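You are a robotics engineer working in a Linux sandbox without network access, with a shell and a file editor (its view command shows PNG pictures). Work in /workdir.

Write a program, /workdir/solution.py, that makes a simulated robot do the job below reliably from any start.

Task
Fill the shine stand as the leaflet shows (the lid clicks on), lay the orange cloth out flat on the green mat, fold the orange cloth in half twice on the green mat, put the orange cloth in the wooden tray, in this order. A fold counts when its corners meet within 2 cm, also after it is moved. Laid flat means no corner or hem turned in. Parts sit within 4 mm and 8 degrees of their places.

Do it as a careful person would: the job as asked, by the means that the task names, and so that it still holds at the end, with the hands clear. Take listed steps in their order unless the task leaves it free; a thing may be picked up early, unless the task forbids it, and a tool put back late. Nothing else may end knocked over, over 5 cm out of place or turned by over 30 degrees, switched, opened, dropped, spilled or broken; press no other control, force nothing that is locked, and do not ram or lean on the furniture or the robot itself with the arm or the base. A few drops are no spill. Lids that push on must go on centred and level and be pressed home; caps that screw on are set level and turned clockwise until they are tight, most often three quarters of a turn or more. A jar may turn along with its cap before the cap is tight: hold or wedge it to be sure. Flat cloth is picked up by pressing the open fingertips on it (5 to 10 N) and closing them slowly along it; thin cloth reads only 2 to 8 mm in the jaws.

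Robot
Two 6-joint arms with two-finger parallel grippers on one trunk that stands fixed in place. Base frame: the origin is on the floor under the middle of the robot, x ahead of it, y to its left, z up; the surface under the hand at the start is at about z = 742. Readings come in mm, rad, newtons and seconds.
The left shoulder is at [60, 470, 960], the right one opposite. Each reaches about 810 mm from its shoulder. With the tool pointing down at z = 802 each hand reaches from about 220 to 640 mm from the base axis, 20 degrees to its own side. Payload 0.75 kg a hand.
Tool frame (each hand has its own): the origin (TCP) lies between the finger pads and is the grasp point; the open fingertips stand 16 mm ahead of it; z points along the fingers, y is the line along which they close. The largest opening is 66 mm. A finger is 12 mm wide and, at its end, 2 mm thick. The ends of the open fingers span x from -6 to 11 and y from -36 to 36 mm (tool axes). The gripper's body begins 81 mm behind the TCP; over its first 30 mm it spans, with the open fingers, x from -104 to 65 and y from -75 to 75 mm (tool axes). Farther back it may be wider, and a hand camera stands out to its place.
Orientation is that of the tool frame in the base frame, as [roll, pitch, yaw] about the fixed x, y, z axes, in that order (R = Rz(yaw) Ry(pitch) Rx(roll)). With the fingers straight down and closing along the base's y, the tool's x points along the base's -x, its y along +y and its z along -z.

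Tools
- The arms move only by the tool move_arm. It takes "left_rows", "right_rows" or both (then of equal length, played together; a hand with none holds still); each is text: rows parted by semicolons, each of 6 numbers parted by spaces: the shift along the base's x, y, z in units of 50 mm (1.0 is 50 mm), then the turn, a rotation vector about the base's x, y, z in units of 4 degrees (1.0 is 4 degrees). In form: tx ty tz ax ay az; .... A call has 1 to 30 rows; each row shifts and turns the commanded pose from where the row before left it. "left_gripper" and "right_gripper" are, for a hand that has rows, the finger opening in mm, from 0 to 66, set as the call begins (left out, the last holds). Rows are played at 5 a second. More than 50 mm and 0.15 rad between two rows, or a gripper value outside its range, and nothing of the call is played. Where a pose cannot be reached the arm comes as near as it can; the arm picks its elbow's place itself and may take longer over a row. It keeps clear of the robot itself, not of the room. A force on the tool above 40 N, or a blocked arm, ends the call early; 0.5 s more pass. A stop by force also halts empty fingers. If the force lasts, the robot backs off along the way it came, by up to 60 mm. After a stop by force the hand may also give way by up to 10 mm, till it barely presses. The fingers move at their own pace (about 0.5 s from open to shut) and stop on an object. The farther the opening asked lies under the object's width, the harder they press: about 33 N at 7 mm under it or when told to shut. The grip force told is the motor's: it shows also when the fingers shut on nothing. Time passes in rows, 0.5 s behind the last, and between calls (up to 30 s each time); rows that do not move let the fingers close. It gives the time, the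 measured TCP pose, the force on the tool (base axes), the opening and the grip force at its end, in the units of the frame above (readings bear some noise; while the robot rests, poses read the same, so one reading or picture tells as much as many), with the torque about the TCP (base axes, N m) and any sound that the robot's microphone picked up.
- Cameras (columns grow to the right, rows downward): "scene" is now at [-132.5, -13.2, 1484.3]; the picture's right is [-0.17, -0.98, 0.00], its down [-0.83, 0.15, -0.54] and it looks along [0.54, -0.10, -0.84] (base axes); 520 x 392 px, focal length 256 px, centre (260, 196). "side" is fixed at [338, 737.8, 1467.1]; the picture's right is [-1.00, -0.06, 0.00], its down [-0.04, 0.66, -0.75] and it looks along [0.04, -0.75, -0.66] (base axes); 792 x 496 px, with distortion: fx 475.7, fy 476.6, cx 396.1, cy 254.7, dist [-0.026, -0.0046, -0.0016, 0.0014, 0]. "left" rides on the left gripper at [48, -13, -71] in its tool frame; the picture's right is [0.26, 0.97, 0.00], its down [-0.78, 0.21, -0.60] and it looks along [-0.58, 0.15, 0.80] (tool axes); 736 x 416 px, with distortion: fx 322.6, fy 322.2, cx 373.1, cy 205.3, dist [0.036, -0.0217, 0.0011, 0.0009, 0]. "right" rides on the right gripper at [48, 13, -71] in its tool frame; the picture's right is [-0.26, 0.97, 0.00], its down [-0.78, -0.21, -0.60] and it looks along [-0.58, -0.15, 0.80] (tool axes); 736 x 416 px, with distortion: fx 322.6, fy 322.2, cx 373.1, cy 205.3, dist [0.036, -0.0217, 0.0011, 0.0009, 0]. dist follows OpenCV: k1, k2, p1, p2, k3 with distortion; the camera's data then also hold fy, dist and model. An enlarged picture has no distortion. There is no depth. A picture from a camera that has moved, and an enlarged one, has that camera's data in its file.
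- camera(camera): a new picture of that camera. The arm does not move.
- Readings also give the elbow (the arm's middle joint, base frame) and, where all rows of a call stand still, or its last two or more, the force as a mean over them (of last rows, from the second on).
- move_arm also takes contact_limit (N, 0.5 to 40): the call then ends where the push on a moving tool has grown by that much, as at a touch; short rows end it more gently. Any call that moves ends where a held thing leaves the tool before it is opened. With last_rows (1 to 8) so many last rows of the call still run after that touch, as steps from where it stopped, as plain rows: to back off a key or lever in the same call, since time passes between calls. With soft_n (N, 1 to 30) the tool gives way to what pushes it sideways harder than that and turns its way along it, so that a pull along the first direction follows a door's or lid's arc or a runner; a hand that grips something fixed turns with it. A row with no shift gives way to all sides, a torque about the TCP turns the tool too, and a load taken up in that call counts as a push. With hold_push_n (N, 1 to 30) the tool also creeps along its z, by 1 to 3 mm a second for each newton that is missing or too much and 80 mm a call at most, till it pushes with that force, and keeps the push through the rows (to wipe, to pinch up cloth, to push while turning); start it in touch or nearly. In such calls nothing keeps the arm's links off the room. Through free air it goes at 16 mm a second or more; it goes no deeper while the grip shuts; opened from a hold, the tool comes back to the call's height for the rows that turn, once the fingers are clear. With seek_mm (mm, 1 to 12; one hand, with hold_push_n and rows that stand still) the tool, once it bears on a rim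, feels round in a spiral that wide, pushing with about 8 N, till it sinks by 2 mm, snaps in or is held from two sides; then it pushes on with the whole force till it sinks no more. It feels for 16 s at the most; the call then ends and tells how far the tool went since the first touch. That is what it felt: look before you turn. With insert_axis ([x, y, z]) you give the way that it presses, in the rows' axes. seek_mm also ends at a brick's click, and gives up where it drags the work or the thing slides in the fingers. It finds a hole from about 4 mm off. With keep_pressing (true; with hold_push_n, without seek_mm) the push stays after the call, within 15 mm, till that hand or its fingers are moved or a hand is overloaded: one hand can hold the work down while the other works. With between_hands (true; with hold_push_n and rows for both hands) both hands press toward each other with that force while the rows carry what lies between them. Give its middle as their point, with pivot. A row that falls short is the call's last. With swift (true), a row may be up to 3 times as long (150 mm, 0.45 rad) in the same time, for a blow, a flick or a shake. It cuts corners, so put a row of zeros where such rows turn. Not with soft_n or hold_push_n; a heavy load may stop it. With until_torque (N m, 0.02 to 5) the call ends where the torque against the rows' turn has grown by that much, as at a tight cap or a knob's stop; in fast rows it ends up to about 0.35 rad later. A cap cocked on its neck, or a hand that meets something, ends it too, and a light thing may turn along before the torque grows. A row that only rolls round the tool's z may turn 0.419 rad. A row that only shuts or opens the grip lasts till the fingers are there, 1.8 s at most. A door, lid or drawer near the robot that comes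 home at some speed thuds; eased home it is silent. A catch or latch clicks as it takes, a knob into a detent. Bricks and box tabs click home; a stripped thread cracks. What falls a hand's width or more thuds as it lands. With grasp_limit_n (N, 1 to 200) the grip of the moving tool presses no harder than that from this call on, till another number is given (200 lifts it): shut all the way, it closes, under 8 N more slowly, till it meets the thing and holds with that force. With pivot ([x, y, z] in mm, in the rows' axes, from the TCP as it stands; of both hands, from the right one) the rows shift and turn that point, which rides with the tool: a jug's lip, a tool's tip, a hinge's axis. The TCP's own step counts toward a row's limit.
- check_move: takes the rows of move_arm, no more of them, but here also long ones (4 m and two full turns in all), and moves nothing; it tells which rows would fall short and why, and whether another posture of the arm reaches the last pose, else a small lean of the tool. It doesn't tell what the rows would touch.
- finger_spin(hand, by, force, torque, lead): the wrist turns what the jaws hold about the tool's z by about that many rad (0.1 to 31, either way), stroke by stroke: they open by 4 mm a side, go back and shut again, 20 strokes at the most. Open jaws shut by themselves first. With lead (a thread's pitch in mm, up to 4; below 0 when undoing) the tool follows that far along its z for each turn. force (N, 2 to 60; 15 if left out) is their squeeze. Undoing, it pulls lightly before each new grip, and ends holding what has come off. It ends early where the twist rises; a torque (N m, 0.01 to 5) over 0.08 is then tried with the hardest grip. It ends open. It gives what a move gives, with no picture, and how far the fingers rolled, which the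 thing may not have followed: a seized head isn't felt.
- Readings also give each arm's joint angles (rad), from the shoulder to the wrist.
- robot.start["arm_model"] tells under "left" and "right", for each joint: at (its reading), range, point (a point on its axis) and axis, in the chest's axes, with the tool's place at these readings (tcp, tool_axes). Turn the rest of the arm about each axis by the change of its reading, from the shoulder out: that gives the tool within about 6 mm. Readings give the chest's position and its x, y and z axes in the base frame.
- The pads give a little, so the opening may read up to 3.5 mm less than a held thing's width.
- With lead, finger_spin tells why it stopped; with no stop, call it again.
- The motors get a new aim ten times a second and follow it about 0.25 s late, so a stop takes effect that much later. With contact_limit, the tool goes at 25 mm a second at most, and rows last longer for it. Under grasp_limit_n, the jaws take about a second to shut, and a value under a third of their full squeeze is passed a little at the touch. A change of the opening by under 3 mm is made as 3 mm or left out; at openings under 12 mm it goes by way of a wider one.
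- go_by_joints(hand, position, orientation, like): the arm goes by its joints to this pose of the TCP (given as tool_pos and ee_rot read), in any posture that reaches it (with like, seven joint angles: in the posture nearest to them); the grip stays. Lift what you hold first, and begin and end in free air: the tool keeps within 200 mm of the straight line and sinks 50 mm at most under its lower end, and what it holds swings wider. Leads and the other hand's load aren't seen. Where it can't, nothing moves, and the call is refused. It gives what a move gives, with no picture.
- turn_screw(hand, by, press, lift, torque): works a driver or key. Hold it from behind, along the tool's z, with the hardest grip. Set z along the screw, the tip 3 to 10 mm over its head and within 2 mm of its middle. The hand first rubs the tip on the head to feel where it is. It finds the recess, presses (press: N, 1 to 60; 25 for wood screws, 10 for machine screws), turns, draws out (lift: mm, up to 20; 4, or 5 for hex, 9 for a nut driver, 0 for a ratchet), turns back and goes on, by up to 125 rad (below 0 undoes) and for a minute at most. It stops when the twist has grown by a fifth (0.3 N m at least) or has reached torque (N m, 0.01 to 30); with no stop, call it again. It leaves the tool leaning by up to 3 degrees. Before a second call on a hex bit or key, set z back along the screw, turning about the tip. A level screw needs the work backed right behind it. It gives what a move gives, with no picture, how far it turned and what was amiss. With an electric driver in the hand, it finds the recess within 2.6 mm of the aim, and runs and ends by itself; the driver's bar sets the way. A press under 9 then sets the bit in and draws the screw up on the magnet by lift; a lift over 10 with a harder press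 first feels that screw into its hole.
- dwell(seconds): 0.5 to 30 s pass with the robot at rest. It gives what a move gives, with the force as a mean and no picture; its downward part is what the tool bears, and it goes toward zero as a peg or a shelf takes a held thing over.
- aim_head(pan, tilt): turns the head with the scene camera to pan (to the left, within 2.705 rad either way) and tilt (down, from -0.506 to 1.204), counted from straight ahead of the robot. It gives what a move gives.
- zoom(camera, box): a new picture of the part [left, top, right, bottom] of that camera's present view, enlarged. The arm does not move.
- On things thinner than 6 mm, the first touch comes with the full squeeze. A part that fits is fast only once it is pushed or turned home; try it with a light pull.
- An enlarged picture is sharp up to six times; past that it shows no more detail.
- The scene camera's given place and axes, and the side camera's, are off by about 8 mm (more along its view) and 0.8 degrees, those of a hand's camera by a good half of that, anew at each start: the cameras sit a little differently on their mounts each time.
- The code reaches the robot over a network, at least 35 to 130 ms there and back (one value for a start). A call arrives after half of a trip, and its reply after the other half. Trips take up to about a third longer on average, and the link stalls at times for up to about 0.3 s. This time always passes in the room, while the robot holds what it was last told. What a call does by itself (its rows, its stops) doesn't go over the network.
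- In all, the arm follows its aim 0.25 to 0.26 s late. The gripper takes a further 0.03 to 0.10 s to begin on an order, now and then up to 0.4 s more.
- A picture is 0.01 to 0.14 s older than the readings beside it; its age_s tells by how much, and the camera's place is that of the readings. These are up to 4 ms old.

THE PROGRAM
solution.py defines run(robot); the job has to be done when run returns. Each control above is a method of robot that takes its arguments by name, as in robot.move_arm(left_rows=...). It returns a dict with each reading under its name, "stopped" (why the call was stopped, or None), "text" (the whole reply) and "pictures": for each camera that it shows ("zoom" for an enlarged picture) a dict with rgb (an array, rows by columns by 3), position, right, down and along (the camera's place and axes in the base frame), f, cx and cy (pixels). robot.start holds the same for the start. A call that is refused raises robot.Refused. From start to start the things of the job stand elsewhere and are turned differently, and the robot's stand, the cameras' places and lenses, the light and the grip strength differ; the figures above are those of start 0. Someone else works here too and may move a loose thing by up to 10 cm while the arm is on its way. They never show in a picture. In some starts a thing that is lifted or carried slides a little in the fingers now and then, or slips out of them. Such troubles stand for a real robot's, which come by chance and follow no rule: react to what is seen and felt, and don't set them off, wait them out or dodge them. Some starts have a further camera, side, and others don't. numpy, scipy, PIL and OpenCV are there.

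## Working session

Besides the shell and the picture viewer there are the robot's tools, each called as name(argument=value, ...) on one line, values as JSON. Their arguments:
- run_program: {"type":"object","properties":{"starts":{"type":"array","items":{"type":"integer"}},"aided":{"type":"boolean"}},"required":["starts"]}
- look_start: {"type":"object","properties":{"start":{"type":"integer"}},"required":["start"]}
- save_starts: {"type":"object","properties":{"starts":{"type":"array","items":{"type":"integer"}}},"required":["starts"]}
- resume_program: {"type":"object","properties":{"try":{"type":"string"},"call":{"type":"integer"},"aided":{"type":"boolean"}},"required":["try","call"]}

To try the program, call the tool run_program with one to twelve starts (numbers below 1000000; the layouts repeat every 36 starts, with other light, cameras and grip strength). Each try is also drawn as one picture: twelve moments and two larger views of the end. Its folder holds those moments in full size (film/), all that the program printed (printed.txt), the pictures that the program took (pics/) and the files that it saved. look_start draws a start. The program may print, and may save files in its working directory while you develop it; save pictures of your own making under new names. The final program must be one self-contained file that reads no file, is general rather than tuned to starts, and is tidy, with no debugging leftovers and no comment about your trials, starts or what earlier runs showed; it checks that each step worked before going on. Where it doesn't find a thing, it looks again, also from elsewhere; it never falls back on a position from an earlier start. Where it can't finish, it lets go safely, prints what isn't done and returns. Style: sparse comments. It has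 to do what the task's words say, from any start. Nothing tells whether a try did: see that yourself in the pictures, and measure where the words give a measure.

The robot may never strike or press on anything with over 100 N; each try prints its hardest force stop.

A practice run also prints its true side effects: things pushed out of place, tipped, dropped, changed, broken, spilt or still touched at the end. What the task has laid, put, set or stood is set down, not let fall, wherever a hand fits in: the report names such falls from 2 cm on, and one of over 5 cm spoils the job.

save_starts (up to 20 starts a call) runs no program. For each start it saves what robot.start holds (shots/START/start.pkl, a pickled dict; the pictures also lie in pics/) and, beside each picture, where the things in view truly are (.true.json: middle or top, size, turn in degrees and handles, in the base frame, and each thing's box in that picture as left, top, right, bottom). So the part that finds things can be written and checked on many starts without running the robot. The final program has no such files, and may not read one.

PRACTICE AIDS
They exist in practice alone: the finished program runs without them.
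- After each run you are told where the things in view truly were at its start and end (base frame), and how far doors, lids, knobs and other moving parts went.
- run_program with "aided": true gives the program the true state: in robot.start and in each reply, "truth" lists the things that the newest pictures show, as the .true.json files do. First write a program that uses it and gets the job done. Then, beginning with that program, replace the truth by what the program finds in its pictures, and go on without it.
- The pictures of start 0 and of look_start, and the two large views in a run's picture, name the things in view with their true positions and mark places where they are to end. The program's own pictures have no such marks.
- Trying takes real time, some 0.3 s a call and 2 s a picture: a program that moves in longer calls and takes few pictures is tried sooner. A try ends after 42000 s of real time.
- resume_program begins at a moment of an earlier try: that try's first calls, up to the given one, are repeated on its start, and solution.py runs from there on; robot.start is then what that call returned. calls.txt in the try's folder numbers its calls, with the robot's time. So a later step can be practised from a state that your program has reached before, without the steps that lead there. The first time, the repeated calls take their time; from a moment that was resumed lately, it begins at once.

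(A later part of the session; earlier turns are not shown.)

```bash
cd /workdir && cat src/cloth.py
```

```text
from devlib import *
from calib import *
from clothvis import *
from things import *
from pair import *

# ---------------------------------------------------------------- handling the cloth

BITE, INSET = 36.0, 16.0  # how much cloth a pinch takes up, and how far from a corner it is made
HALF_FOLDED = np.array([148, 88, 0])  # half the sides of the cloth when it is folded once
HOLDING, PLEAT, TWO_LAYERS = 0.8, 1.7, 2.05  # least jaw readings with cloth between the fingers
SCOOP = 42.0  # the least slope at which the hand clears the mat
SKEW = 20.0  # degrees by which the left hand points past a fold, to keep its body off the stand
END_INSET = 32.0  # how far from the cloth's end the left hand takes the first fold
P = {}  # DEV


class Mishap(Trouble):
    """Something that a new attempt may put right."""


class Miss(Mishap):
    """A mishap that leaves the cloth's folds as they were."""


def hem_frame(a, b):
    """The frame between two points, with a on its +y side."""
    return Pose(at_height((a + b) / 2, MAT_Z), rot_z(heading(a - b) - np.pi / 2))


def touching(arm, tip, yaw):
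    axes = arm.easy_tool(tip + FINGERTIP[2] * UP, yaw).R
    return Pose(tip - axes @ FINGERTIP + 6 * abs(axes[2, 0]) * UP, axes)


def scooping(frame, spot, roll=0.0, opening=0.0, slope=SCOOP, yaw=0.0):
    """The hand pointing along the frame's y and down, with its lower fingertip at spot."""
    roll, slope, yaw = np.radians([roll, slope, yaw])
    axes = frame.R @ rot_z(yaw) @ rot([-np.pi / 2 - slope, 0, 0]) @ rot_z(np.pi + roll)
    return Pose(frame.apply(spot) - axes @ (FINGERTIP - [0, np.sign(axes[2, 1]) * opening / 2, 0]), axes)


class Hem:
    """An edge of the cloth between the two hands; the x of its frames points into the cloth."""

    def __init__(self, rig, span):
        self.rig, self.span = rig, span
        self.loose = 0.0  # how much more than usual of the cloth hangs past the fingers

    def at(self, frame, x, z, roll=0.0, wider=0.0):
        half = (self.span + wider) / 2
        return hands_at(self.rig.arms, frame, [[x, half, z], [x, -half, z]], np.radians(roll))

    def go(self, *stations, **options):
        go(self.rig, *stations, **options)

    def carry(self, frame, *places, **options):
        carry(self.rig, *(self.at(frame, *place) for place in places), **options)

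    def release(self, frame):
        self.carry(frame, (28, 16.5, 35), step=8)
        self.go(self.at(frame, 28, 16.5, 35), grip=44)
        self.go({arm: arm.aim.shifted(-35 * arm.aim.R[:, 2]) for arm in self.rig.arms}, step=12)
        self.leave(frame, 40)

    def leave(self, frame, x):
        self.go(self.at(frame, x, 70), self.at(frame, x, 150, wider=40), step=25)
        self.rig.park()


def go(rig, *stations, **options):
    for arm, pose in (place for station in stations for place in station.items()):
        if clearance(pose, rig.obstacles, hand_points(40)) < -3:
            raise Mishap("something is in the way of the %s hand" % arm.side)
        if not arm.reaches(pose, 1):
            raise Mishap("the %s hand does not reach that far" % arm.side)
    if not rig.move({arm: [station[arm] for station in stations] for arm in stations[0]}, **options):
        raise Mishap("a move was cut short")


def carry(rig, *stations, **options):
    go(rig, *stations, **options)
    if min(arm.opening for arm in stations[0]) < HOLDING:
        raise Mishap("the cloth slipped out of the fingers")


def raised(station, height):
    return {arm: arm.eased(pose.shifted(height * UP), 9) for arm, pose in station.items()}


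def drag(rig, stations, force):
    """Draws the pressing fingertips along and takes them clear; how far the cloth got is for the eyes to tell."""
    with suppress(Mishap):
        go(rig, *stations, push=-force * UP, rest=1)
    end = {arm: arm.aim for arm in stations[0]}
    go(rig, raised(end, 20), raised(end, 120), step=20)
    rig.park()


def let_go(rig):
    """Lowers any cloth that is held, opens the hands and takes them clear."""
    holding = [arm for arm in rig.arms if HOLDING < arm.opening < 13]
    if holding:
        room = min(arm.aim.apply(hand_points(40))[:, 2].min() for arm in holding) - MAT_Z
        rig.move({arm: [arm.eased(arm.aim.shifted(min(26 - room, 0) * UP))] for arm in holding}, step=15)
        rig.move({arm: [arm.aim] for arm in holding}, grip=40)
    for arm in rig.arms:
        if arm.aim.p[2] < MAT_Z + 160:
            back = arm.aim.shifted(-40 * arm.aim.R[:, 2])
            rig.move({arm: [arm.eased(back), arm.eased(back.shifted(100 * UP))]}, step=15)
    rig.park()


class Folding:
    def __init__(self, rig, mat):
        self.rig, self.mat = rig, mat
        self.left, self.right = rig.arms
        # Where the cloth lies for its second fold: within reach of both hands.
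        self.crosswise = Pose([max(524, mat.p[0] - 60), mat.p[1] + 10 + 0.15 * (mat.p[0] - 495), MAT_Z])
        self.tray = None
        self.round, self.leeway = 0, 0.0  # the leeway is for small flaws that outlast turning the cloth over
        self.overhang = 0.0  # of the first fold's upper right corner, which hides the lower one

    def see(self, point=None, radius=330, height=2):
        return see_cloth(self.rig, self.mat, point, radius, height)

    def press(self, shape, station, force):
        """Sets the fingertips on the cloth, unless it has been moved."""
        rig = self.rig
        go(rig, raised(station, 16))
        rig.settle(raised(station, 14), 1.5, 3)
        if shape and not shape.still_in(rig.head_view(shape.centre, 260), self.mat):
            raise Miss("the cloth was moved")
        go(rig, station, step=5, free=False)
        go(rig, station, rows=2, push=-force * UP)

    def pinch(self, shape, station):
        self.press(shape, station, 7)
        go(self.rig, station, rows=2, push=-7 * UP, grip=0, grasp_limit_n=200)
        st(self.rig, 'shut', *station)  # DEV
        try:
            carry(self.rig, raised(station, 33), step=15)
        except Mishap:
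            raise Miss("the pinch missed")
        finally: st(self.rig, 'lift', *station)  # DEV

    def scoop(self, arm, fold, slope, depth, back=0):
        """Slips a finger under the pinned cloth's fold and grips its faces; the fold's y points into the cloth."""
        rig = self.rig

        def at(x, y, z):
            return {arm: scooping(fold, [x, y, z], 180 * (arm is self.left), 26, slope, SKEW * (arm is self.left))}

        go(rig, at(0, -10, 12), grip=26)
        rig.settle(at(0, -10, 9), 1.5, 2)
        go(rig, at(0, -7, 1.5), rows=2, free=False)
        self.dev(arm.side[0] + '0', fold, arm)  # DEV
        # Moving to and fro, the finger slides under the fold instead of pushing it along.
        strokes = [*zip((12, -12) * 4 + (0,), np.linspace(-4, depth, 9)), (0, depth), (0, depth - back)]
        go(rig, *(at(x, y, 1.5 + max(y, 0) / 20) for x, y in strokes), step=12, rest=1, free=False)
        self.dev(arm.side[0] + '1', fold, arm); snap(rig, 'h' + arm.side[0], fold.p, 90)  # DEV
        go(rig, {arm: arm.aim}, rows=2, grip=0, grasp_limit_n=200, free=False)
        self.dev(arm.side[0] + '2', fold, arm); snap(rig, 'g' + arm.side[0], fold.p, 90); st(rig, 'shut', arm)  # DEV
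        if arm.opening < HOLDING:
            raise Miss("the fold was not caught")

    def attempt(self, step, shape):
        for _ in range(3):
            try:
                return step(shape)
            except Miss as miss:
                print("Trying again:", miss)
                log('SAY', step.__name__, miss)  # DEV
                let_go(self.rig)
                shape = self.see()
        return step(shape)

    def take_corners(self, shape):
        """Pinches the two corners of the nearest short hem."""
        corners = [corner for corner in shape.corners if corner.angle < 2.2 and corner.bluntness < 8]
        pairs = [(a, b) for a in corners for b in corners if 230 < (b.index - a.index) % len(shape.edge) < 335
                 and norm(a.p - b.p) > 170 and unit(a.p - b.p)[1] > 0.35]
        if not pairs:
            raise Miss("no two corners of the cloth are in sight")
        pair = min(pairs, key=lambda pair: pair[0].p[0] + pair[1].p[0] - pair[0].p[1] + pair[1].p[1])
        grips = {}
        for arm, corner, side in zip(self.rig.arms, pair, (1, -1)):
            frame = Pose(corner.p, rot_z(corner.inward + side * np.pi / 4))
            twist = wrap(frame.yaw) + side * np.pi / 2 - arm.outward(corner.p)
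            grips[arm] = max((hand_at(arm, frame @ Pose([BITE / 2 - 2, -side * INSET, 0], rot_z(turn)), 1.5 * UP, side)
                              for turn in np.clip(twist + np.arange(5) * 0.15, -2.9, 2.9) - twist),
                             key=lambda grip: min(clearance(grip, self.rig.obstacles, hand_points(40)), 12))
        go(self.rig, raised(grips, 110), grip=BITE + 4)
        self.pinch(shape, grips)
        return hem_frame(pair[0].p, pair[1].p), Hem(self.rig, CLOTH_WIDTH - 2 * INSET - 4)

    def over_hem(self, shape, x, opening):
        """Brings the hands over the near corners, x from the hem; returns the hem's frame and the hem."""
        left, right = (corner.p for corner in shape.extremes()[:2])
        frame, hem = hem_frame(left, right), Hem(self.rig, norm(left - right) - 2 * INSET)
        hem.go(hem.at(frame, x, 150, wider=60), hem.at(frame, x, 70, wider=10), grip=opening)
        return frame, hem

    def take_hem(self, shape):
        """Pinches two corners; of a cloth that has been folded the upper ones, with all fingers on that layer."""
        if not (self.round and shape.is_doubled()):
            return self.take_corners(shape)
        if np.diff(shape.box()[1]) < 0:
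            shape = self.turn_back(shape)
        frame, hem = self.over_hem(shape, 29, BITE + 4)
        frame, hem.span = frame @ Pose([0, -4, 0]), hem.span - 8
        self.pinch(shape, hem.at(frame, 29, 3))
        if max(arm.opening for arm in self.rig.arms) > 3.1:
            raise Miss("both layers came up")
        hem.loose = 12.0
        return frame, hem

    def spread(self, shape):
        """Lifts the cloth by two corners and lays it down from the far end."""
        mat = self.mat
        _, hem = self.take_hem(shape)
        # The farther the mat is from the left shoulder, the more the cloth is turned and shifted toward that.
        shoulder = self.left.shoulder + self.left.calibration[12:]
        remote, utmost = np.clip((norm((mat.p - shoulder)[:2]) - [720, 800]) / [70, 15], 0, 1)
        frame = mat @ Pose([max(-217 + 17 * remote - 4 * utmost, 250 - mat.p[0]), -8, 0], rot_z(0.13 * remote))
        start = frame @ Pose([0, 12 - 8 * remote + 12 * utmost, 0])
        aside = start.local(shoulder) - [0, hem.span / 2, 0]
        far = min(425 - 10 * remote, mat.p[0] + 205 - frame.p[0], aside[0] + np.sqrt(790 ** 2 - aside[1] ** 2))
        outermost = Pose([far, hem.span / 2, 0])
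        start = start @ outermost.turned(0.07 * utmost) @ outermost.inverse()
        log('far', far)  # DEV
        hem.carry(start, (170, 200), (230, 352), (far, 348), step=30, rest=7)
        # The hands are on their way back when the hanging hem lands, so that it trails and cannot tuck under.
        hem.go(hem.at(start, min(far - 60, 340), 288), hem.at(frame, 100, 70), step=25)
        hem.carry(frame, (62 + hem.loose, 40, 35), step=18)
        hem.release(frame @ Pose([10 + hem.loose, 0, 0]))
        return self.see()

    def smooth(self, shape):
        """Stretches the creases out of the near corners by opening the fingers on them."""
        frame, hem = self.over_hem(shape, 21, 31)
        self.press(shape, hem.at(frame, 21, 1.5), 6)
        hem.go(hem.at(frame, 18, 1.5), rows=2, push=-6 * UP, grip=42)
        hem.leave(frame, 18)
        return self.see()

    def flatten(self, shape):
        for _ in range(2):
            if shape.area > 0.92 * CLOTH_WIDTH * CLOTH_LENGTH:
                shape = self.smooth(shape)
                if shape.is_flat(self.leeway):
                    return shape
        raise Mishap("the cloth does not lie flat")

    def lay_free_hem(self, frame, hem):
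        """Lifts the cloth and lays its hanging half down in front; returns where that hem lies."""
        hem.span -= 5
        hem.carry(frame, (110, 170), (130, 300), (120, 352), step=30)
        place = Pose([max(360, self.mat.p[0] - 140), min(-60, self.mat.p[1] + 40), MAT_Z], self.mat.R)
        hang, half = CLOTH_LENGTH - BITE, CLOTH_LENGTH / 2
        hem.carry(place, (-85, hang + 40), step=30, rest=5)
        # The hanging hem is brushed along the mat, so that it cannot tuck under.
        hem.carry(place, (-85, hang + 24), (33, hang - 25), (half + 8, hang - half + 12), step=25, rest=2)
        return place

    def turn_over(self, shape):
        """Opens the cloth out so that its other hem comes to lie in front."""
        frame, hem = self.take_hem(shape)
        place = self.lay_free_hem(Pose(frame.p, self.mat.R), hem)
        hem.carry(place, (130, 90), (92, 22), step=18)
        hem.go(hem.at(place, 92, 22), grip=44)
        hem.leave(place, 92)
        return self.see()

    def fold_once(self, shape):
        """Lifts the near hem, lays the far one down in front, and brings the near one back onto it."""
        if not shape.is_flat(self.leeway):
            shape = self.flatten(shape)
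        frame, hem = self.over_hem(shape, BITE / 2 - 2, BITE + 4)
        self.pinch(shape, hem.at(frame, BITE / 2 - 2, 1.5))
        if min(arm.opening for arm in self.rig.arms) < PLEAT:
            raise Miss("only the very hem was caught")
        place = self.lay_free_hem(frame, hem)
        laid = self.see(place.p, 200)
        ends = [laid.corner_toward(place, (-1, side)).p for side in (1, -1)]
        note(self, 'lay1', laid, place, ends)  # DEV
        slant = shape.slant()
        frame = hem_frame(*ends) @ (Pose([-2.3, -9.7, 0], rot_z(0.034)) if slant > 0 else Pose([-4, 1, 0]))
        hem.carry(frame, (120, 108), (79, 76, 17), (50, 44, 35), step=18)
        hem.release(frame)
        shape = self.see(place.apply([60, 0, 0]), 210, 4)
        gaps = np.subtract([corner.p for corner in shape.extremes()[:2]], ends) @ frame.R
        log('gaps', slant, I(gaps[:, :2]))  # DEV
        self.overhang = np.clip(2.5 - gaps[1, 0], -2.5, 14)
        if max(norm(gaps).max() - 24, -16 - gaps[int(slant > 0), 0]) > self.leeway or not shape.is_folded_once():
            note(self, 'bad1', shape, self.mat)  # DEV
            raise Mishap("the corners of the first fold do not meet")
        return shape

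    def swing(self, shape, start, goal):
        """Slides the folded cloth from pose to pose under two fingertips; its hems are on their -y side."""
        rig = self.rig
        # Far from its shoulder, the left wrist would straighten out.
        nearer = np.interp(norm((self.crosswise.p - self.left.shoulder)[:2]), [775, 805], [7, 29])

        def on(part):
            frame = start.moved(part * start.twist_to(goal))
            reach, (x, y, _) = np.abs(frame.R) @ HALF_FOLDED, frame.p
< truncated lines 309-315 >
...  self.press(shape, on(0), 6)
        drag(rig, [on(part) for part in np.linspace(0, 1, 25)[1:]], 6)
        turned = self.see(goal.p, 230, 3)
        box, sides = turned.box()
        if sides.argmax() != np.abs(goal.R[:, 0]).argmax() or abs(box.yaw) > 0.25:
            raise Mishap("the cloth did not turn")
        return turned

    def turn(self, shape):
        """Turns the folded cloth till its hems lie to the right."""
        left, right = (corner.p for corner in shape.extremes()[:2])
        return self.swing(shape, Pose(left, rot_z(heading(right - left))) @ Pose(HALF_FOLDED), self.crosswise)

    def turn_back(self, shape):
        goal = Pose([self.mat.p[0] - 70, min(-60, self.mat.p[1] + 50), MAT_Z], rot_z(-np.pi / 2))
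        return self.swing(shape, shape.box()[0], goal)

    def dev(self, name, frame, arm=None):  # DEV
        arm = arm or self.right; view = hand_view(self.rig, arm); cv2.imwrite('v_%s.png' % name, view.rgb[..., ::-1]); keep(name, view, frame, true_corners(self), arm.pose)  # DEV
        log('TR', name, I(frame.local(true_corners(self))), 'tip', I(frame.local(arm.pose.apply(FINGERTIP))), 'lag', I(arm.aim.twist_to(arm.pose)[:3]), 'F', I(arm.force), [round(a.opening, 1) for a in self.rig.arms])  # DEV

    def pinching(self, frame, spot, tilt, roll=0.0):
        skew, roll, tilt = np.radians([SKEW, roll, tilt])
        return hand_at(self.left, frame @ Pose(spot, rot_z(skew)), np.zeros(3), 0, roll, tilt)

    def take_end(self, shape):
        """Lifts the near end by its fold, slips a finger under it and follows the edge to the corners."""
        rig, left, right = self.rig, self.left, self.right
        spine, near, far, _ = (corner.p for corner in shape.extremes())
        laid = Pose(near, rot_z(heading(far - near)))
        x = laid.local(spine)[0] + END_INSET
        fold = Pose(shape.edge_at(laid, x), laid.R @ rot_z(np.pi))
        span = laid.local(fold.p)[1] - 19
        pin = {right: scooping(laid, [x, span - 40, 3], slope=44)}
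        if not rig.jump_near(right, scooping(laid, [x, 60, 90], slope=38), True):
            raise Miss("the wrist did not turn")
        go(rig, {left: self.pinching(laid, [x, span, 120], 25), **raised(pin, 50)}, grip={left: 26, right: 0})
        self.press(shape, pin, 8)
        self.scoop(left, fold, np.interp(norm((fold.p - left.shoulder)[:2]), [660, 700], [56, 50]), 21, 9)
        span += 7
        carry(rig, {left: self.pinching(laid, [x, span - 16, 24], 40)}, step=8)
        self.dev('t0', laid)  # DEV
        go(rig, raised(pin, 15), {right: scooping(laid, [x, 55, 33], slope=44)}, step=12)
        top = laid.apply([x, span - 12, 52])
        carry(rig, {left: self.pinching(laid, laid.local(top), 42, 6)}, step=5)
        corner = Pose(self.see(near + [0, 50, 0], 130).corner_toward(laid, (-1, -1)).p, laid.R)
        x, y, _ = corner.local(top)
        snap(rig, 'up', near + [0, 50, 0], 130); log('TR up', I(corner.local(true_corners(self))), 'span', round(y), I(laid.local(corner.p)))  # DEV
        return (corner, y + 24, *self.trace(corner, x, y + 24))

    def trace(self, corner, held_x, span):
        """Follows the lifted edge to its corners and grips them; returns how far they stand out of the grip."""
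        rig, left, right = self.rig, self.left, self.right
        x, y = 0.7 * (held_x - END_INSET), span - 44

        def tracing(x, y, z, yaw=-66, slope=38, roll=50):
            return scooping(corner, [x, y, z], roll, 66, slope, yaw)

        go(rig, {right: tracing(-14, 10, 40, -45, 34, 5)}, {right: tracing(x - 20, y - 16, 22)}, grip=66, step=15)
        rig.settle({right: tracing(x - 16, y, 8)}, 2, 2)
        go(rig, {right: tracing(x + 32, y - 6, 8)}, step=8)
        self.dev('t1', corner); snap(rig, 'in', corner.p + [0, 70, 0], 130)  # DEV
        last = (28, 29, 6)
        go(rig, {left: self.pinching(corner, [held_x, span - 14, 44], 30, -5),
                 right: tracing(38, 34, 7, -55, 36, 0)}, step=5)
        self.dev('t2', corner)  # DEV
        go(rig, {left: self.pinching(corner, [held_x, span - 10, 34], 24, -12),
                 right: tracing(*last, 0, 40, 0)}, rows=12)
        self.dev('t3', corner)  # DEV
        go(rig, {right: scooping(corner, last, 0, 34, 40)}, rows=2, grip=0, grasp_limit_n=200)
        if right.opening < HOLDING:
            raise Miss("the corners were not caught")
        held = self.see(corner.p, 110, 21)
        ray = held.view.pose.p - at_height(held.corner_toward(corner, (-1, -1)).p, MAT_Z + 21)
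        eye, ray = right.pose.local(held.view.pose.p), ray @ right.pose.R
        aside, _, deep = (eye - ray * eye[1] / ray[1] - FINGERTIP) * [1, 1, -1]
        true = (right.pose.local(true_corners(self))[[0, 3]] - FINGERTIP) * [1, 1, -1]  # DEV
        log('TR held', I([aside, deep]), I(true), round(right.opening, 1)); note(self, 'held', held, corner)  # DEV
        if right.opening < TWO_LAYERS or aside + deep > 75 or deep < 4:
            raise Mishap("the corners did not come up together")
        return min(aside, 5 + 0.72 * aside), min(deep, 38)

    def fold_again(self, shape):
        """Turns the near half over onto the far one, like a page."""
        rig, left, right = self.rig, self.left, self.right
        if norm(shape.centre - self.crosswise.p) > 30:
            shape = self.swing(shape, shape.box()[0], self.crosswise)
        corner, span, aside, deep = self.take_end(shape)

        def both(frame, x, z, roll, spine=None):
            edge = rot_y(np.radians(roll))[:, 0]
            ahead = np.clip(frame.local(spine.p)[0] - 26, -30, 35) if spine else 0
            spot = 9 * edge + [x + ahead, span - deep - 10 * edge[0] ** 2, z]
            # The left wrist cannot roll as far as the right one.
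            slope = np.interp(roll, [0, 30, 55, 90, 126, 144, 162, 172], [62, 41, 28, 20, 37, 53, 65, 70])
            angles = 180 - min(roll, 45 + roll / 2), 0, slope, 180 + SKEW * (roll == 0)
            return {left: left.unwound(left.eased(scooping(frame, spot, *angles), 13)),
                    right: scooping(frame, [x, 0, z], roll, 0, SCOOP - 31 * edge[2] ** 2)}

        # The right wrist can roll right over only once it is bent forward again.
        lifted = both(corner @ Pose([0, 24, 0]), 20, 50, 0)
        lifted[right] = lifted[right].shifted(10 * corner.R[:, 1])
        carry(rig, {**lifted, right: right.straightened(lifted[right], -0.2)}, rows=12, free=False)
        if not rig.jump(right, right.straightened(lifted[right], 0.2)):
            raise Mishap("the wrist did not turn")
        snap(rig, 'sw1', corner.p + [0, 70, 0], 130); st(rig, 'sw1'); log('TR sw1', I(corner.local(true_corners(self))))  # DEV
        carry(rig, lifted, rows=12, free=False)
        start = Pose([max(self.mat.p[0] - 260, 264), corner.p[1] + 20, MAT_Z], corner.R)
        carry(rig, both(start, 55, 80, 30), both(start, 0, 105, 55), step=12, rest=1)
        laid = self.see(start.apply([170, 60, 0]), 170, 3)
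        goal, spine = (Pose(far_corner(laid.edge, corner, side), corner.R) for side in (-1, 1))
        note(self, 'apex', laid, goal); g0, s0 = goal, spine  # DEV
        offset, radius = Pose([-15 - 0.4 * aside, 18 + 0.3 * deep + 0.9 * self.overhang, 0]), 150 - aside
        arc = [(-radius * (1 + 0.96 * np.cos(angle)), 0.88 * radius * np.sin(angle) + 8, np.degrees(angle))
               for angle in np.linspace(0.4, 0.9, 6) * np.pi]
        carry(rig, *(both(goal @ offset, *point, spine) for point in arc), step=15, rest=2)
        # The lower half is drawn along a little.
        goal = corner_under_hand(rig, right, self.mat, goal @ Pose([-19, -6, 0]))
        spine = corner_under_hand(rig, left, self.mat, spine @ Pose([4, -4, 0]))
        log('TR drift', I(g0.local(goal.p)[:2]), I(g0.local([s0.p, spine.p])[:, :2])); snap(rig, 'lowh', goal.apply([-60, 70, 0]), 150); log('TR low', I(goal.local(true_corners(self)))); self.place = goal  # DEV
        place = goal @ offset
        carry(rig, both(place, -3, 20, 172, spine), step=8)
        go(rig, {left: left.aim}, grip=22)
        way_out = -24 * left.aim.R[:, 2], [-20, 14, 110]
        go(rig, *({left: left.unwound(left.aim.shifted(shift))} for shift in way_out), step=12)
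        rig.park(left)
        rig.settle({right: scooping(place, [0, 0, 14], 175)}, 1.0, 3)
        self.dev('set', goal)  # DEV
        go(rig, {right: scooping(place, [0, 0, 14], 175, 14)}, grip=14)
        go(rig, {right: scooping(place, [0, -deep - 16, 16], 175, 14)}, step=6)
        self.dev('out', goal)  # DEV
        go(rig, {right: right.aim.shifted(110 * UP)})
        rig.park()
        shape = self.see(goal.apply([-75, 85, 0]), 170, 6)
        log('is_folded2', I(shape.box()[1]), round(shape.area / shape.box()[1].prod(), 2), int(shape.creases(25)), int(shape.creases(35)), I(goal.local(shape.extremes()[2].p)))  # DEV
        if not shape.is_folded_twice():
            note(self, 'bad2', shape, self.mat)  # DEV
            raise Trouble("the corners of the second fold do not meet")
        return shape

    def pat(self, shape):
        """Presses the four corners down onto each other."""
        frame = Pose(shape.extremes()[2].p, shape.box()[0].R @ rot_z(0.75 * np.pi))
        station = {self.right: hand_at(self.right, frame, [30, 0, 5], -1)}
        go(self.rig, raised(station, 110), raised(station, 26), grip=34)
        self.press(shape, station, 8)
        go(self.rig, raised(station, 20), raised(station, 110), step=15)
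        self.rig.park()
        return self.see(shape.centre, 170, 6)

    def fold(self):
        """Lays the cloth flat and folds it twice, starting afresh where a step goes wrong."""
        steps = [self.spread, self.flatten, self.fold_once, self.turn, self.fold_again, self.pat]
        step = None
        for round_ in range(5):
            if round_ < P.get('round', 0): continue  # DEV
            self.round, self.leeway = round_, 6.0 * (round_ >= 2)
            try:
                shape = self.see()
                if step in steps[-2:] and shape.is_folded_twice():
                    return
                # Turned over twice, the cloth has had each hem hanging free, and lies on the same face again.
                for step in [self.turn_over] * 2 * (round_ in (2, 4)) + steps:
                    if P.get('fail') == step.__name__: P['fail'] = None; raise Mishap('forced')  # DEV
                    shape = self.attempt(step, shape)
                    report(self, step.__name__, shape)  # DEV
                return
            except Mishap as mishap:
                print("Laying the cloth out again:", mishap)
                log('SAY', step.__name__, mishap)  # DEV
                let_go(self.rig)
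        raise Trouble("the cloth could not be folded neatly")

    def find_tray(self):
        """Where the tray stands now; its frame is turned least from the base's axes."""
        middle = self.mat.apply([0, -350, 0])
        for view, radius in zip(outlooks(self.rig, middle, 260), (260, 420, 420)):
            fits = [TRAY.refine([view], self.tray)] if self.tray else []
            pose, support = max(fits + [TRAY.search(view, middle, (radius, radius))], key=lambda fit: fit[1])
            log('tray', round(support, 2), pose and self.mat.local(pose.p))  # DEV
            if support > TRAY.enough:
                self.tray = pose
                return Pose(at_height(pose.p, MAT_Z), rot_z(wrap(pose.yaw, np.pi / 2)))
        raise Mishap("the wooden tray was not found")

    def slide(self, shape, start, goal):
        """Slides the folded cloth from pose to pose under the open fingers."""
        rig, right = self.rig, self.right

        def on(part):
            return {right: hand_at(right, start.moved(part * start.twist_to(goal)), [-10, 0, 5], -1)}

        go(rig, raised(on(0), 120), grip=60)
        self.press(shape, on(0), 7)
        drag(rig, [on(part) for part in np.linspace(0, 1, 21)[1:]], 7)

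    def face_tray(self, shape):
        """Turns the folded cloth till its last fold faces the tray."""
        tray = self.find_tray()
        x = np.clip(tray.p[0], 410, max(460, self.mat.p[0] - 90))
        goal = Pose([x, min(-45, self.mat.p[1] + 120), MAT_Z], self.mat.R @ rot_z(np.pi / 2))
        box, sides = shape.box()
        self.slide(shape, box.turned(np.pi / 2 * (sides[0] > sides[1])), goal)
        turned = self.see(goal.p, 170, 6)
        box, sides = turned.box()
        if sides[0] < sides[1] or not -0.55 < box.yaw < 0.35:
            raise Miss("the cloth did not turn")
        return turned

    def stow(self, shape):
        """Pins the folded cloth, slips a finger under its last fold, and draws it into the tray by that."""
        rig, left, right = self.rig, self.left, self.right
        tray, box = self.find_tray(), shape.box()[0]
        spine = Pose(shape.edge_at(box.turned(np.pi), 0), box.R)

        def at(frame, y, z, slope, opening=0.0):
            return {right: scooping(frame, [0, y, z], 0, opening, slope)}

        pin = {left: touching(left, spine.apply([0, 64, 6]), left.outward(spine.p) + 1.2)}
        go(rig, {**raised(pin, 110), **at(spine, -30, 110, 50, 26)}, grip={left: 0, right: 26})
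        self.press(shape, pin, 8)
        self.scoop(right, spine, 38, 19)
        go(rig, raised(pin, 20), raised(pin, 120), step=20)
        rig.park(left)
        carry(rig, at(spine, 10, 30, 45), at(tray, 160, 50, 55), step=12)
        tray = self.find_tray()
        carry(rig, at(tray, 80, 50, 60), at(tray, 0, 36, 68), step=12)
        snap(rig, 'h2', tray.apply([0, 80, 0]), 150); log('TR tow', spread(true_corners(self), 2), I(tray.local(true_corners(self))))  # DEV
        carry(rig, at(tray, -42, 20, 74), at(tray, -50, 9, 75), step=8)
        go(rig, at(tray, -62, 9, 75, 22), grip=22)
        go(rig, at(tray, -74, 32, 82, 22), at(tray, -60, 130, 90), step=15)
        rig.park()
        return tray

    def put_away(self):
        for _ in range(3):
            try:
                shape = self.attempt(self.face_tray, self.see(None, 280, 6))
                report(self, 'face', shape)  # DEV
                tray = self.attempt(self.stow, shape)
            except Mishap as mishap:
                print("Trying again:", mishap)
                log('SAY stow', mishap)  # DEV
                let_go(self.rig)
                continue
            for _ in range(3):
                stowed = see_cloth_in_tray(self.rig, tray, shape)
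                if stowed is None or box_distance(tray.local(stowed.centre), TRAY.half, 0) > -45:
                    break
                report(self, 'stow', stowed); log('in tray', round(box_distance(tray.local(stowed.edge), TRAY.half, 0).max()), I(stowed.box()[1]))  # DEV
                if box_distance(tray.local(stowed.edge), TRAY.half, 0).max() < -2:
                    return
                self.slide(None, *(Pose(p + 6 * UP, tray.R @ rot_z(np.pi / 2)) for p in (stowed.centre, tray.p)))
        raise Trouble("the cloth does not lie in the tray")
```

```bash
cd /workdir && cat src/clothvis.py src/pair.py src/main.py
```

```text
from core import *
from calib import *
from clear import *

# ---------------------------------------------------------------- seeing the cloth

CLOTH_WIDTH, CLOTH_LENGTH = 290.0, 350.0


def unclipped(rgb):
    """The picture with its red made up from how yellow it is, where that has run into the top of the range."""
    red, green, blue = np.moveaxis(rgb + 8.0, -1, 0)
    likely = np.maximum(0.88 * green * (green / blue) ** 0.8 - red, 0)
    return np.dstack([rgb[..., 0] + likely * np.clip((blur(rgb[..., 0], 0.8) - 240) / 8, 0, 1), rgb[..., 1:]])


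def chroma(rgb):
    logs = np.log(blur(unclipped(rgb), 0.8) + 8)
    return logs[..., :2] - logs[..., 1:]


def cloth_mask(view, mat):
    """Orange on the mat, and where it goes on past the mat's edge."""
    pixels = np.stack(np.meshgrid(*map(np.arange, view.size)), -1)
    beyond = np.abs(mat.local(view.on_level(pixels, MAT_Z))[..., :2]).max(-1) - MAT_HALF
    tint = chroma(view.rgb)
    red, light = tint[..., 0], blur(unclipped(view.rgb)[..., 0], 0.8)
    sure = cv2.erode(largest_blob((beyond < -4) & (red > 0.2) & (tint[..., 1] > 0.25)), disc(3)) > 0
    if sure.sum() < 200:
        return None
    cloth, bright = np.median(red[sure]), np.median(light[sure])
    rim = (beyond > 4) & (beyond < 14) & (light > 0.4 * bright)
    wood = np.percentile(red[rim], 40) if rim.any() else 0.4 * cloth
    green = (beyond < -4) & (red < -0.2)
    dull = np.median(light[green]) if green.any() else 0.3 * bright
    on_mat = (beyond < -1.5) & (red > 0.08) & ((light > (bright + dull) / 2) | (red > 0.6 * cloth))
    off_mat = (beyond < 90) & (red > 0.3 * wood + 0.7 * cloth) & (light > 0.75 * bright)
    mask = cv2.morphologyEx((on_mat | off_mat).astype(np.uint8), cv2.MORPH_OPEN, disc(1))
    labels = cv2.connectedComponents(mask)[1]
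    return ndimage.binary_fill_holes(labels == np.bincount(labels[sure & (mask > 0)]).argmax())


def even_outline(view, mask, z):
    """The mask's outline at height z, anticlockwise, a point to the millimetre."""
    points = view.on_level(ndimage.gaussian_filter1d(outline(mask), 0.8, axis=0, mode="wrap"), z)
    if cv2.contourArea(points[:, :2].astype(np.float32), True) < 0:
        points = points[::-1]
    points = np.r_[points, points[:1]]
    run = np.r_[0, np.cumsum(norm(np.diff(points, axis=0)))]
    return np.stack([np.interp(np.arange(0, run[-1]), run, column) for column in points.T], -1)


class Corner:
    """A corner of an outline, from straight lines fitted to either side of it."""

    def __init__(self, edge, index, span=32):
        self.index = index
        lines, self.kink = [], 0.0
        for side in (-1, 1):
            points = edge[(index + side * np.arange(5, 55)) % len(edge), :2]
            self.kink = max(self.kink, np.ptp(points @ np.linalg.svd(points - points.mean(0))[2][1]))
            points = edge[(index + side * np.arange(6, span)) % len(edge), :2]
            direction = np.linalg.svd(points - points.mean(0))[2][0]
            lines.append((points.mean(0), direction * np.sign(direction @ (points[-1] - points[0]))))
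        (a, u), (b, v) = lines
        self.angle = np.arccos(np.clip(u @ v, -1, 1))
        self.inward = heading(u + v)
        meet = a + u * np.linalg.lstsq(np.c_[u, -v], b - a, rcond=None)[0][0]
        self.p = at_height(meet if norm(meet - edge[index, :2]) < 7 else edge[index], MAT_Z)
        self.bluntness = norm(meet - edge[index, :2])


class ClothShape:
    def __init__(self, view, mask, z=MAT_Z + 2):
        self.view, self.mask = view, mask
        self.edge = edge = even_outline(view, mask, z)
        flat = edge[:, :2].astype(np.float32)
        self.area = cv2.contourArea(flat)
        moments = cv2.moments(flat)
        self.centre = np.array([moments["m10"] / moments["m00"], moments["m01"] / moments["m00"], MAT_Z])
        before, after = unit(edge - np.roll(edge, 16, 0)), unit(np.roll(edge, -16, 0) - edge)
        turn = np.arctan2(np.cross(before, after)[:, 2], (before * after).sum(1))
        sharp = (turn == ndimage.maximum_filter1d(turn, 31, mode="wrap")) & (turn > 0.8)
        self.corners = [Corner(edge, index) for index in np.flatnonzero(sharp)]

    def box(self):
        """The smallest box round the cloth: its pose, turned least from the base's axes, and its sides."""
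        centre, size, angle = cv2.minAreaRect(self.edge[:, :2].astype(np.float32))
        yaw = wrap(np.radians(angle), np.pi / 2)
        swapped = abs(np.sin(np.radians(angle) - yaw)) > 0.5
        return Pose(at_height(centre, MAT_Z), rot_z(yaw)), np.array(size[::-1] if swapped else size)

    def corner_toward(self, frame, way):
        return Corner(self.edge, (frame.local(self.edge)[:, :2] @ way).argmax())

    def extremes(self):
        """The outermost corners: near left, near right, far right, far left."""
        return [self.corner_toward(self.box()[0], way) for way in ((-1, 1), (-1, -1), (1, -1), (1, 1))]

    def edge_at(self, frame, x):
        """The outline's point at x on the frame's +y side."""
        local = frame.local(self.edge)
        y = (local[:, 1] - 9 * np.maximum(np.abs(local[:, 0] - x) - 5, 0)).max()
        return at_height(frame.apply([x, y, 0]), MAT_Z)

    def sides(self):
        """The lengths of the near, right, far and left side."""
        points = np.array([corner.p for corner in self.extremes()])
        return norm(points - np.roll(points, -1, 0))

    def slant(self):
        """The cloth is cut a little askew: 1 if its diagonal from near right to far left is the longer one, else -1."""
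        a, b, c, d = (corner.p for corner in self.extremes())
        return 1 if norm(b - d) > norm(a - c) + 4 else -1

    def creases(self, margin):
        """The area of the dark lines that tucks and edges make more than margin inside the outline."""
        scale, light = self.view.scale(self.centre), blur(unclipped(self.view.rgb)[..., 0], 0.7)
        dark = light < 0.7 * cv2.morphologyEx(light, cv2.MORPH_CLOSE, disc(4 * scale))
        return cv2.erode(self.mask.astype(np.uint8), disc(margin * scale))[dark].sum() / scale ** 2

    def measures(self, long, short, leeway):
        """Whether it is about a rectangle of that size."""
        size = np.sort(self.box()[1])
        return np.abs(size - [short, long]).max() < leeway and self.area > 0.8 * size.prod()

    def is_doubled(self):
        return self.measures(CLOTH_WIDTH + 25, CLOTH_LENGTH / 2 + 13, 28)

    def is_flat(self, leeway):
        log('is_flat', I(self.sides()), I([c.kink for c in self.extremes()]), I([c.angle * 57.3 for c in self.extremes()]), int(self.creases(4)), round(self.area / 290 / 350, 3))  # DEV
        return (self.area > 0.97 * CLOTH_WIDTH * CLOTH_LENGTH and self.creases(4) < 15
                and (self.sides() > [CLOTH_WIDTH - 10 - leeway, CLOTH_LENGTH - 11 - leeway] * 2).all()
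                and all(corner.kink < 6.5 + leeway and 1.2 < corner.angle < 1.85 + leeway / 16
                        for corner in self.extremes()))

    def is_folded_once(self):
        log('is_folded', I(self.sides()), int(self.creases(4)))  # DEV
        return self.creases(14) < 17 and np.abs(self.sides() - [CLOTH_WIDTH + 6, CLOTH_LENGTH / 2 + 3] * 2).max() < 19

    def is_folded_twice(self):
        return self.measures(CLOTH_LENGTH / 2 + 10, CLOTH_WIDTH / 2 + 18, 24)

    def still_in(self, view, mat):
        """Whether a new picture, in which the arms may hide much, has the outline in the same place."""
        outward = np.cross(unit(np.roll(self.edge, -6, 0) - np.roll(self.edge, 6, 0)), UP)
        points = np.array([self.edge - 4 * outward, self.edge + 4 * outward])
        points = points[:, np.abs(mat.local(points[1])[:, :2]).max(1) < MAT_HALF - 3]
        red = sample(chroma(view.rgb), view.project(points))[..., 0] * [[1], [-1]]
        log('still', (red > 0.25).sum(), (red < -0.25).sum())  # DEV
        return (red < -0.25).sum() < 25 + 0.05 * (red > 0.25).sum()


def outlooks(rig, point, radius):
    """Views of a place from the head, and then from the right hand if that is idle."""
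    arm = rig.right
    for view in (rig.head_view(point, radius + more) for more in (0, 160)):
        hide_arm(view, arm)
        yield view
    if norm(arm.aim.p - arm.home.p) < 40:
        view = look_from_hand(rig, arm, point, distance=380)
        rig.park(arm)
        yield view


def see_cloth(rig, mat, point=None, radius=330, height=2):
    for view in outlooks(rig, mat.p - [25, 0, 0] if point is None else point, radius):
        mask = cloth_mask(view, mat)
        if mask is not None:
            return ClothShape(view, mask, MAT_Z + height)
    raise Trouble("the cloth was not found on the mat")


def far_corner(edge, frame, side):
    """An outline's far corner on that side of the frame; midway between those of two layers where both show."""
    local = frame.local(edge)[:, :2] * [1, side]
    near = norm(local - local[local.sum(1).argmax()]) < 24
    return at_height(edge[near][(local[near] @ [[2, 1], [1, 2]]).argmax(0)].mean(0), MAT_Z)


def corner_under_hand(rig, arm, mat, expected):
    """Finds a corner anew that lies below the cloth which the hand holds."""
    view = hand_view(rig, arm)
    cv2.imwrite('v_low%s.png' % arm.side[0], view.rgb[..., ::-1])  # DEV
    mask = cloth_mask(view, mat)
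    if mask is None:
        return expected
    # The gripper's rim mirrors the cloth in a thin streak.
    edge = even_outline(view, cv2.morphologyEx(mask.astype(np.uint8), cv2.MORPH_OPEN, disc(3)), MAT_Z + 3)
    below = arm.pose.local(edge)[:, 1] * np.sign(arm.pose.R[2, 1]) < -12
    edge = edge[below & (norm(edge - expected.p) < 55)]
    found = far_corner(edge, expected, 1 if arm is rig.left else -1) if len(edge) else expected.p
    # The pull runs along x, so the corner cannot have gone far across that.
    return expected @ Pose(np.clip(expected.local(found), [-20, -4, 0], [20, 4, 0]) * (norm(found - expected.p) < 20))


def see_cloth_in_tray(rig, tray, earlier):
    """Finds the cloth against the wood by the tint that it had in an earlier picture."""
    view = rig.head_view(tray.p, 260)
    like = (chroma(view.rgb) > 0.72 * np.median(chroma(earlier.view.rgb)[earlier.mask], 0)).all(2)
    mask = largest_blob(cv2.morphologyEx(like.astype(np.uint8), cv2.MORPH_OPEN, disc(3)))
    if mask.sum() < 500:
        return None
    return ClothShape(view, cv2.fillConvexPoly(mask, cv2.convexHull(np.int32(outline(mask))), 1) > 0, MAT_Z + 8)
from core import *
from clear import *

# ---------------------------------------------------------------- two hands on one hem

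TILTS, ROLLS = np.radians(np.arange(-78, 79, 2.0)), np.radians(np.arange(-78, 79, 2.0))


def lean_costs(arm, tip, frame, side, tilt, roll):
    """For each tilt along the hem, the cost of the best lean across it with which the arm reaches tip."""
    tilts, rolls = np.meshgrid(TILTS, ROLLS, indexing="ij")
    back = np.stack([np.cos(tilts) * np.sin(rolls), np.sin(tilts), np.cos(tilts) * np.cos(rolls)], -1) @ frame.R.T
    excess = arm.overreach(tip + (HAND + FINGERTIP[2]) * back, -back)
    level = 400 if tip[2] < MAT_Z + 8 else 1
    weights = (1, level) if side % 2 else (level, 1)
    cost = weights[0] * (tilts - tilt) ** 2 + weights[1] * (rolls - roll) ** 2 + 10 * excess
    return cost.min(1), ROLLS[cost.argmin(1)]


def finger_pose(frame, tip, side, tilt, roll):
    """The tool with its fingertips at tip and its bracket turned by side right angles from the frame's x."""
    axes = frame.R @ rot_y(roll) @ rot([-tilt, 0, 0]) @ rot_z(side * np.pi / 2) @ TOOL_DOWN
    return Pose(tip - axes @ FINGERTIP + 6 * abs(axes[2, 0]) * UP, axes)


def hand_at(arm, frame, spot, side, roll=0.0, tilt=0.0):
    tip = frame.apply(spot)
    costs, rolls = lean_costs(arm, tip, frame, side, tilt, roll)
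    return finger_pose(frame, tip, side, TILTS[costs.argmin()], rolls[costs.argmin()])


def hands_at(arms, frame, spots, roll=0.0, sides=(1, -1), tilts=(0, 0)):
    """Poses for the hands on the frame's +y and -y side, leaning no more than reach and room ask."""
    tips = frame.apply(spots)
    height = tips[:, 2].min() - MAT_Z
    (first, rolls_a), (second, rolls_b) = (lean_costs(arm, tip, frame, side, tilt, roll)
                                           for arm, tip, side, tilt in zip(arms, tips, sides, tilts))
    a, b = np.meshgrid(TILTS, TILTS, indexing="ij")
    room = norm(tips[0] - tips[1]) * np.cos((a + b) / 2) + np.where(a > b, 90, 220) * (a - b) - 146
    room -= 45 * (sides[0] == sides[1])
    grazing = np.maximum(np.maximum(a, -b) - 0.55 - height / 150, 0)
    i, j = np.unravel_index((first[:, None] + second + 0.02 * np.maximum(-room, 0) + 50 * grazing).argmin(), a.shape)
    return {arms[0]: finger_pose(frame, tips[0], sides[0], TILTS[i], rolls_a[i]),
            arms[1]: finger_pose(frame, tips[1], sides[1], TILTS[j], rolls_b[j])}
from fill import *
from cloth import *

# ---------------------------------------------------------------- the job

def get_ready(rig):
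    """Finds the mat and calibrates the cameras and the hands on it."""
    for arm in rig.arms:
        rig.jump(arm, arm.home)
    mat = find_mat(rig)
    calibrate_hands(rig, mat)
    rig.park()
    return recentre(rig, mat)


def run(robot):
    robot = Proxy(robot)  # DEV
    rig = Rig(robot)
    to_do = ["fill the shine stand", "lay the cloth flat and fold it twice", "put the cloth in the tray"]
    try:
        mat = get_ready(rig)
        TM.append(np.array(robot.truth['green mat']['top'])); side_init(rig)  # DEV
        filling = Filling(rig, mat)
        filling.fill()
        to_do.pop(0)
        rig.obstacles = filling.solids()[1:]
        folding = Folding(rig, mat)
        folding.fold()
        to_do.pop(0)
        folding.put_away()
        print("The job is done.")
        log('DONE')  # DEV
    except (Trouble, robot.Refused) as trouble:
        print("Stopped: %s. Not done: %s." % (trouble, "; ".join(to_do)))
        log('TROUBLE', trouble)  # DEV
        let_go(rig)
```

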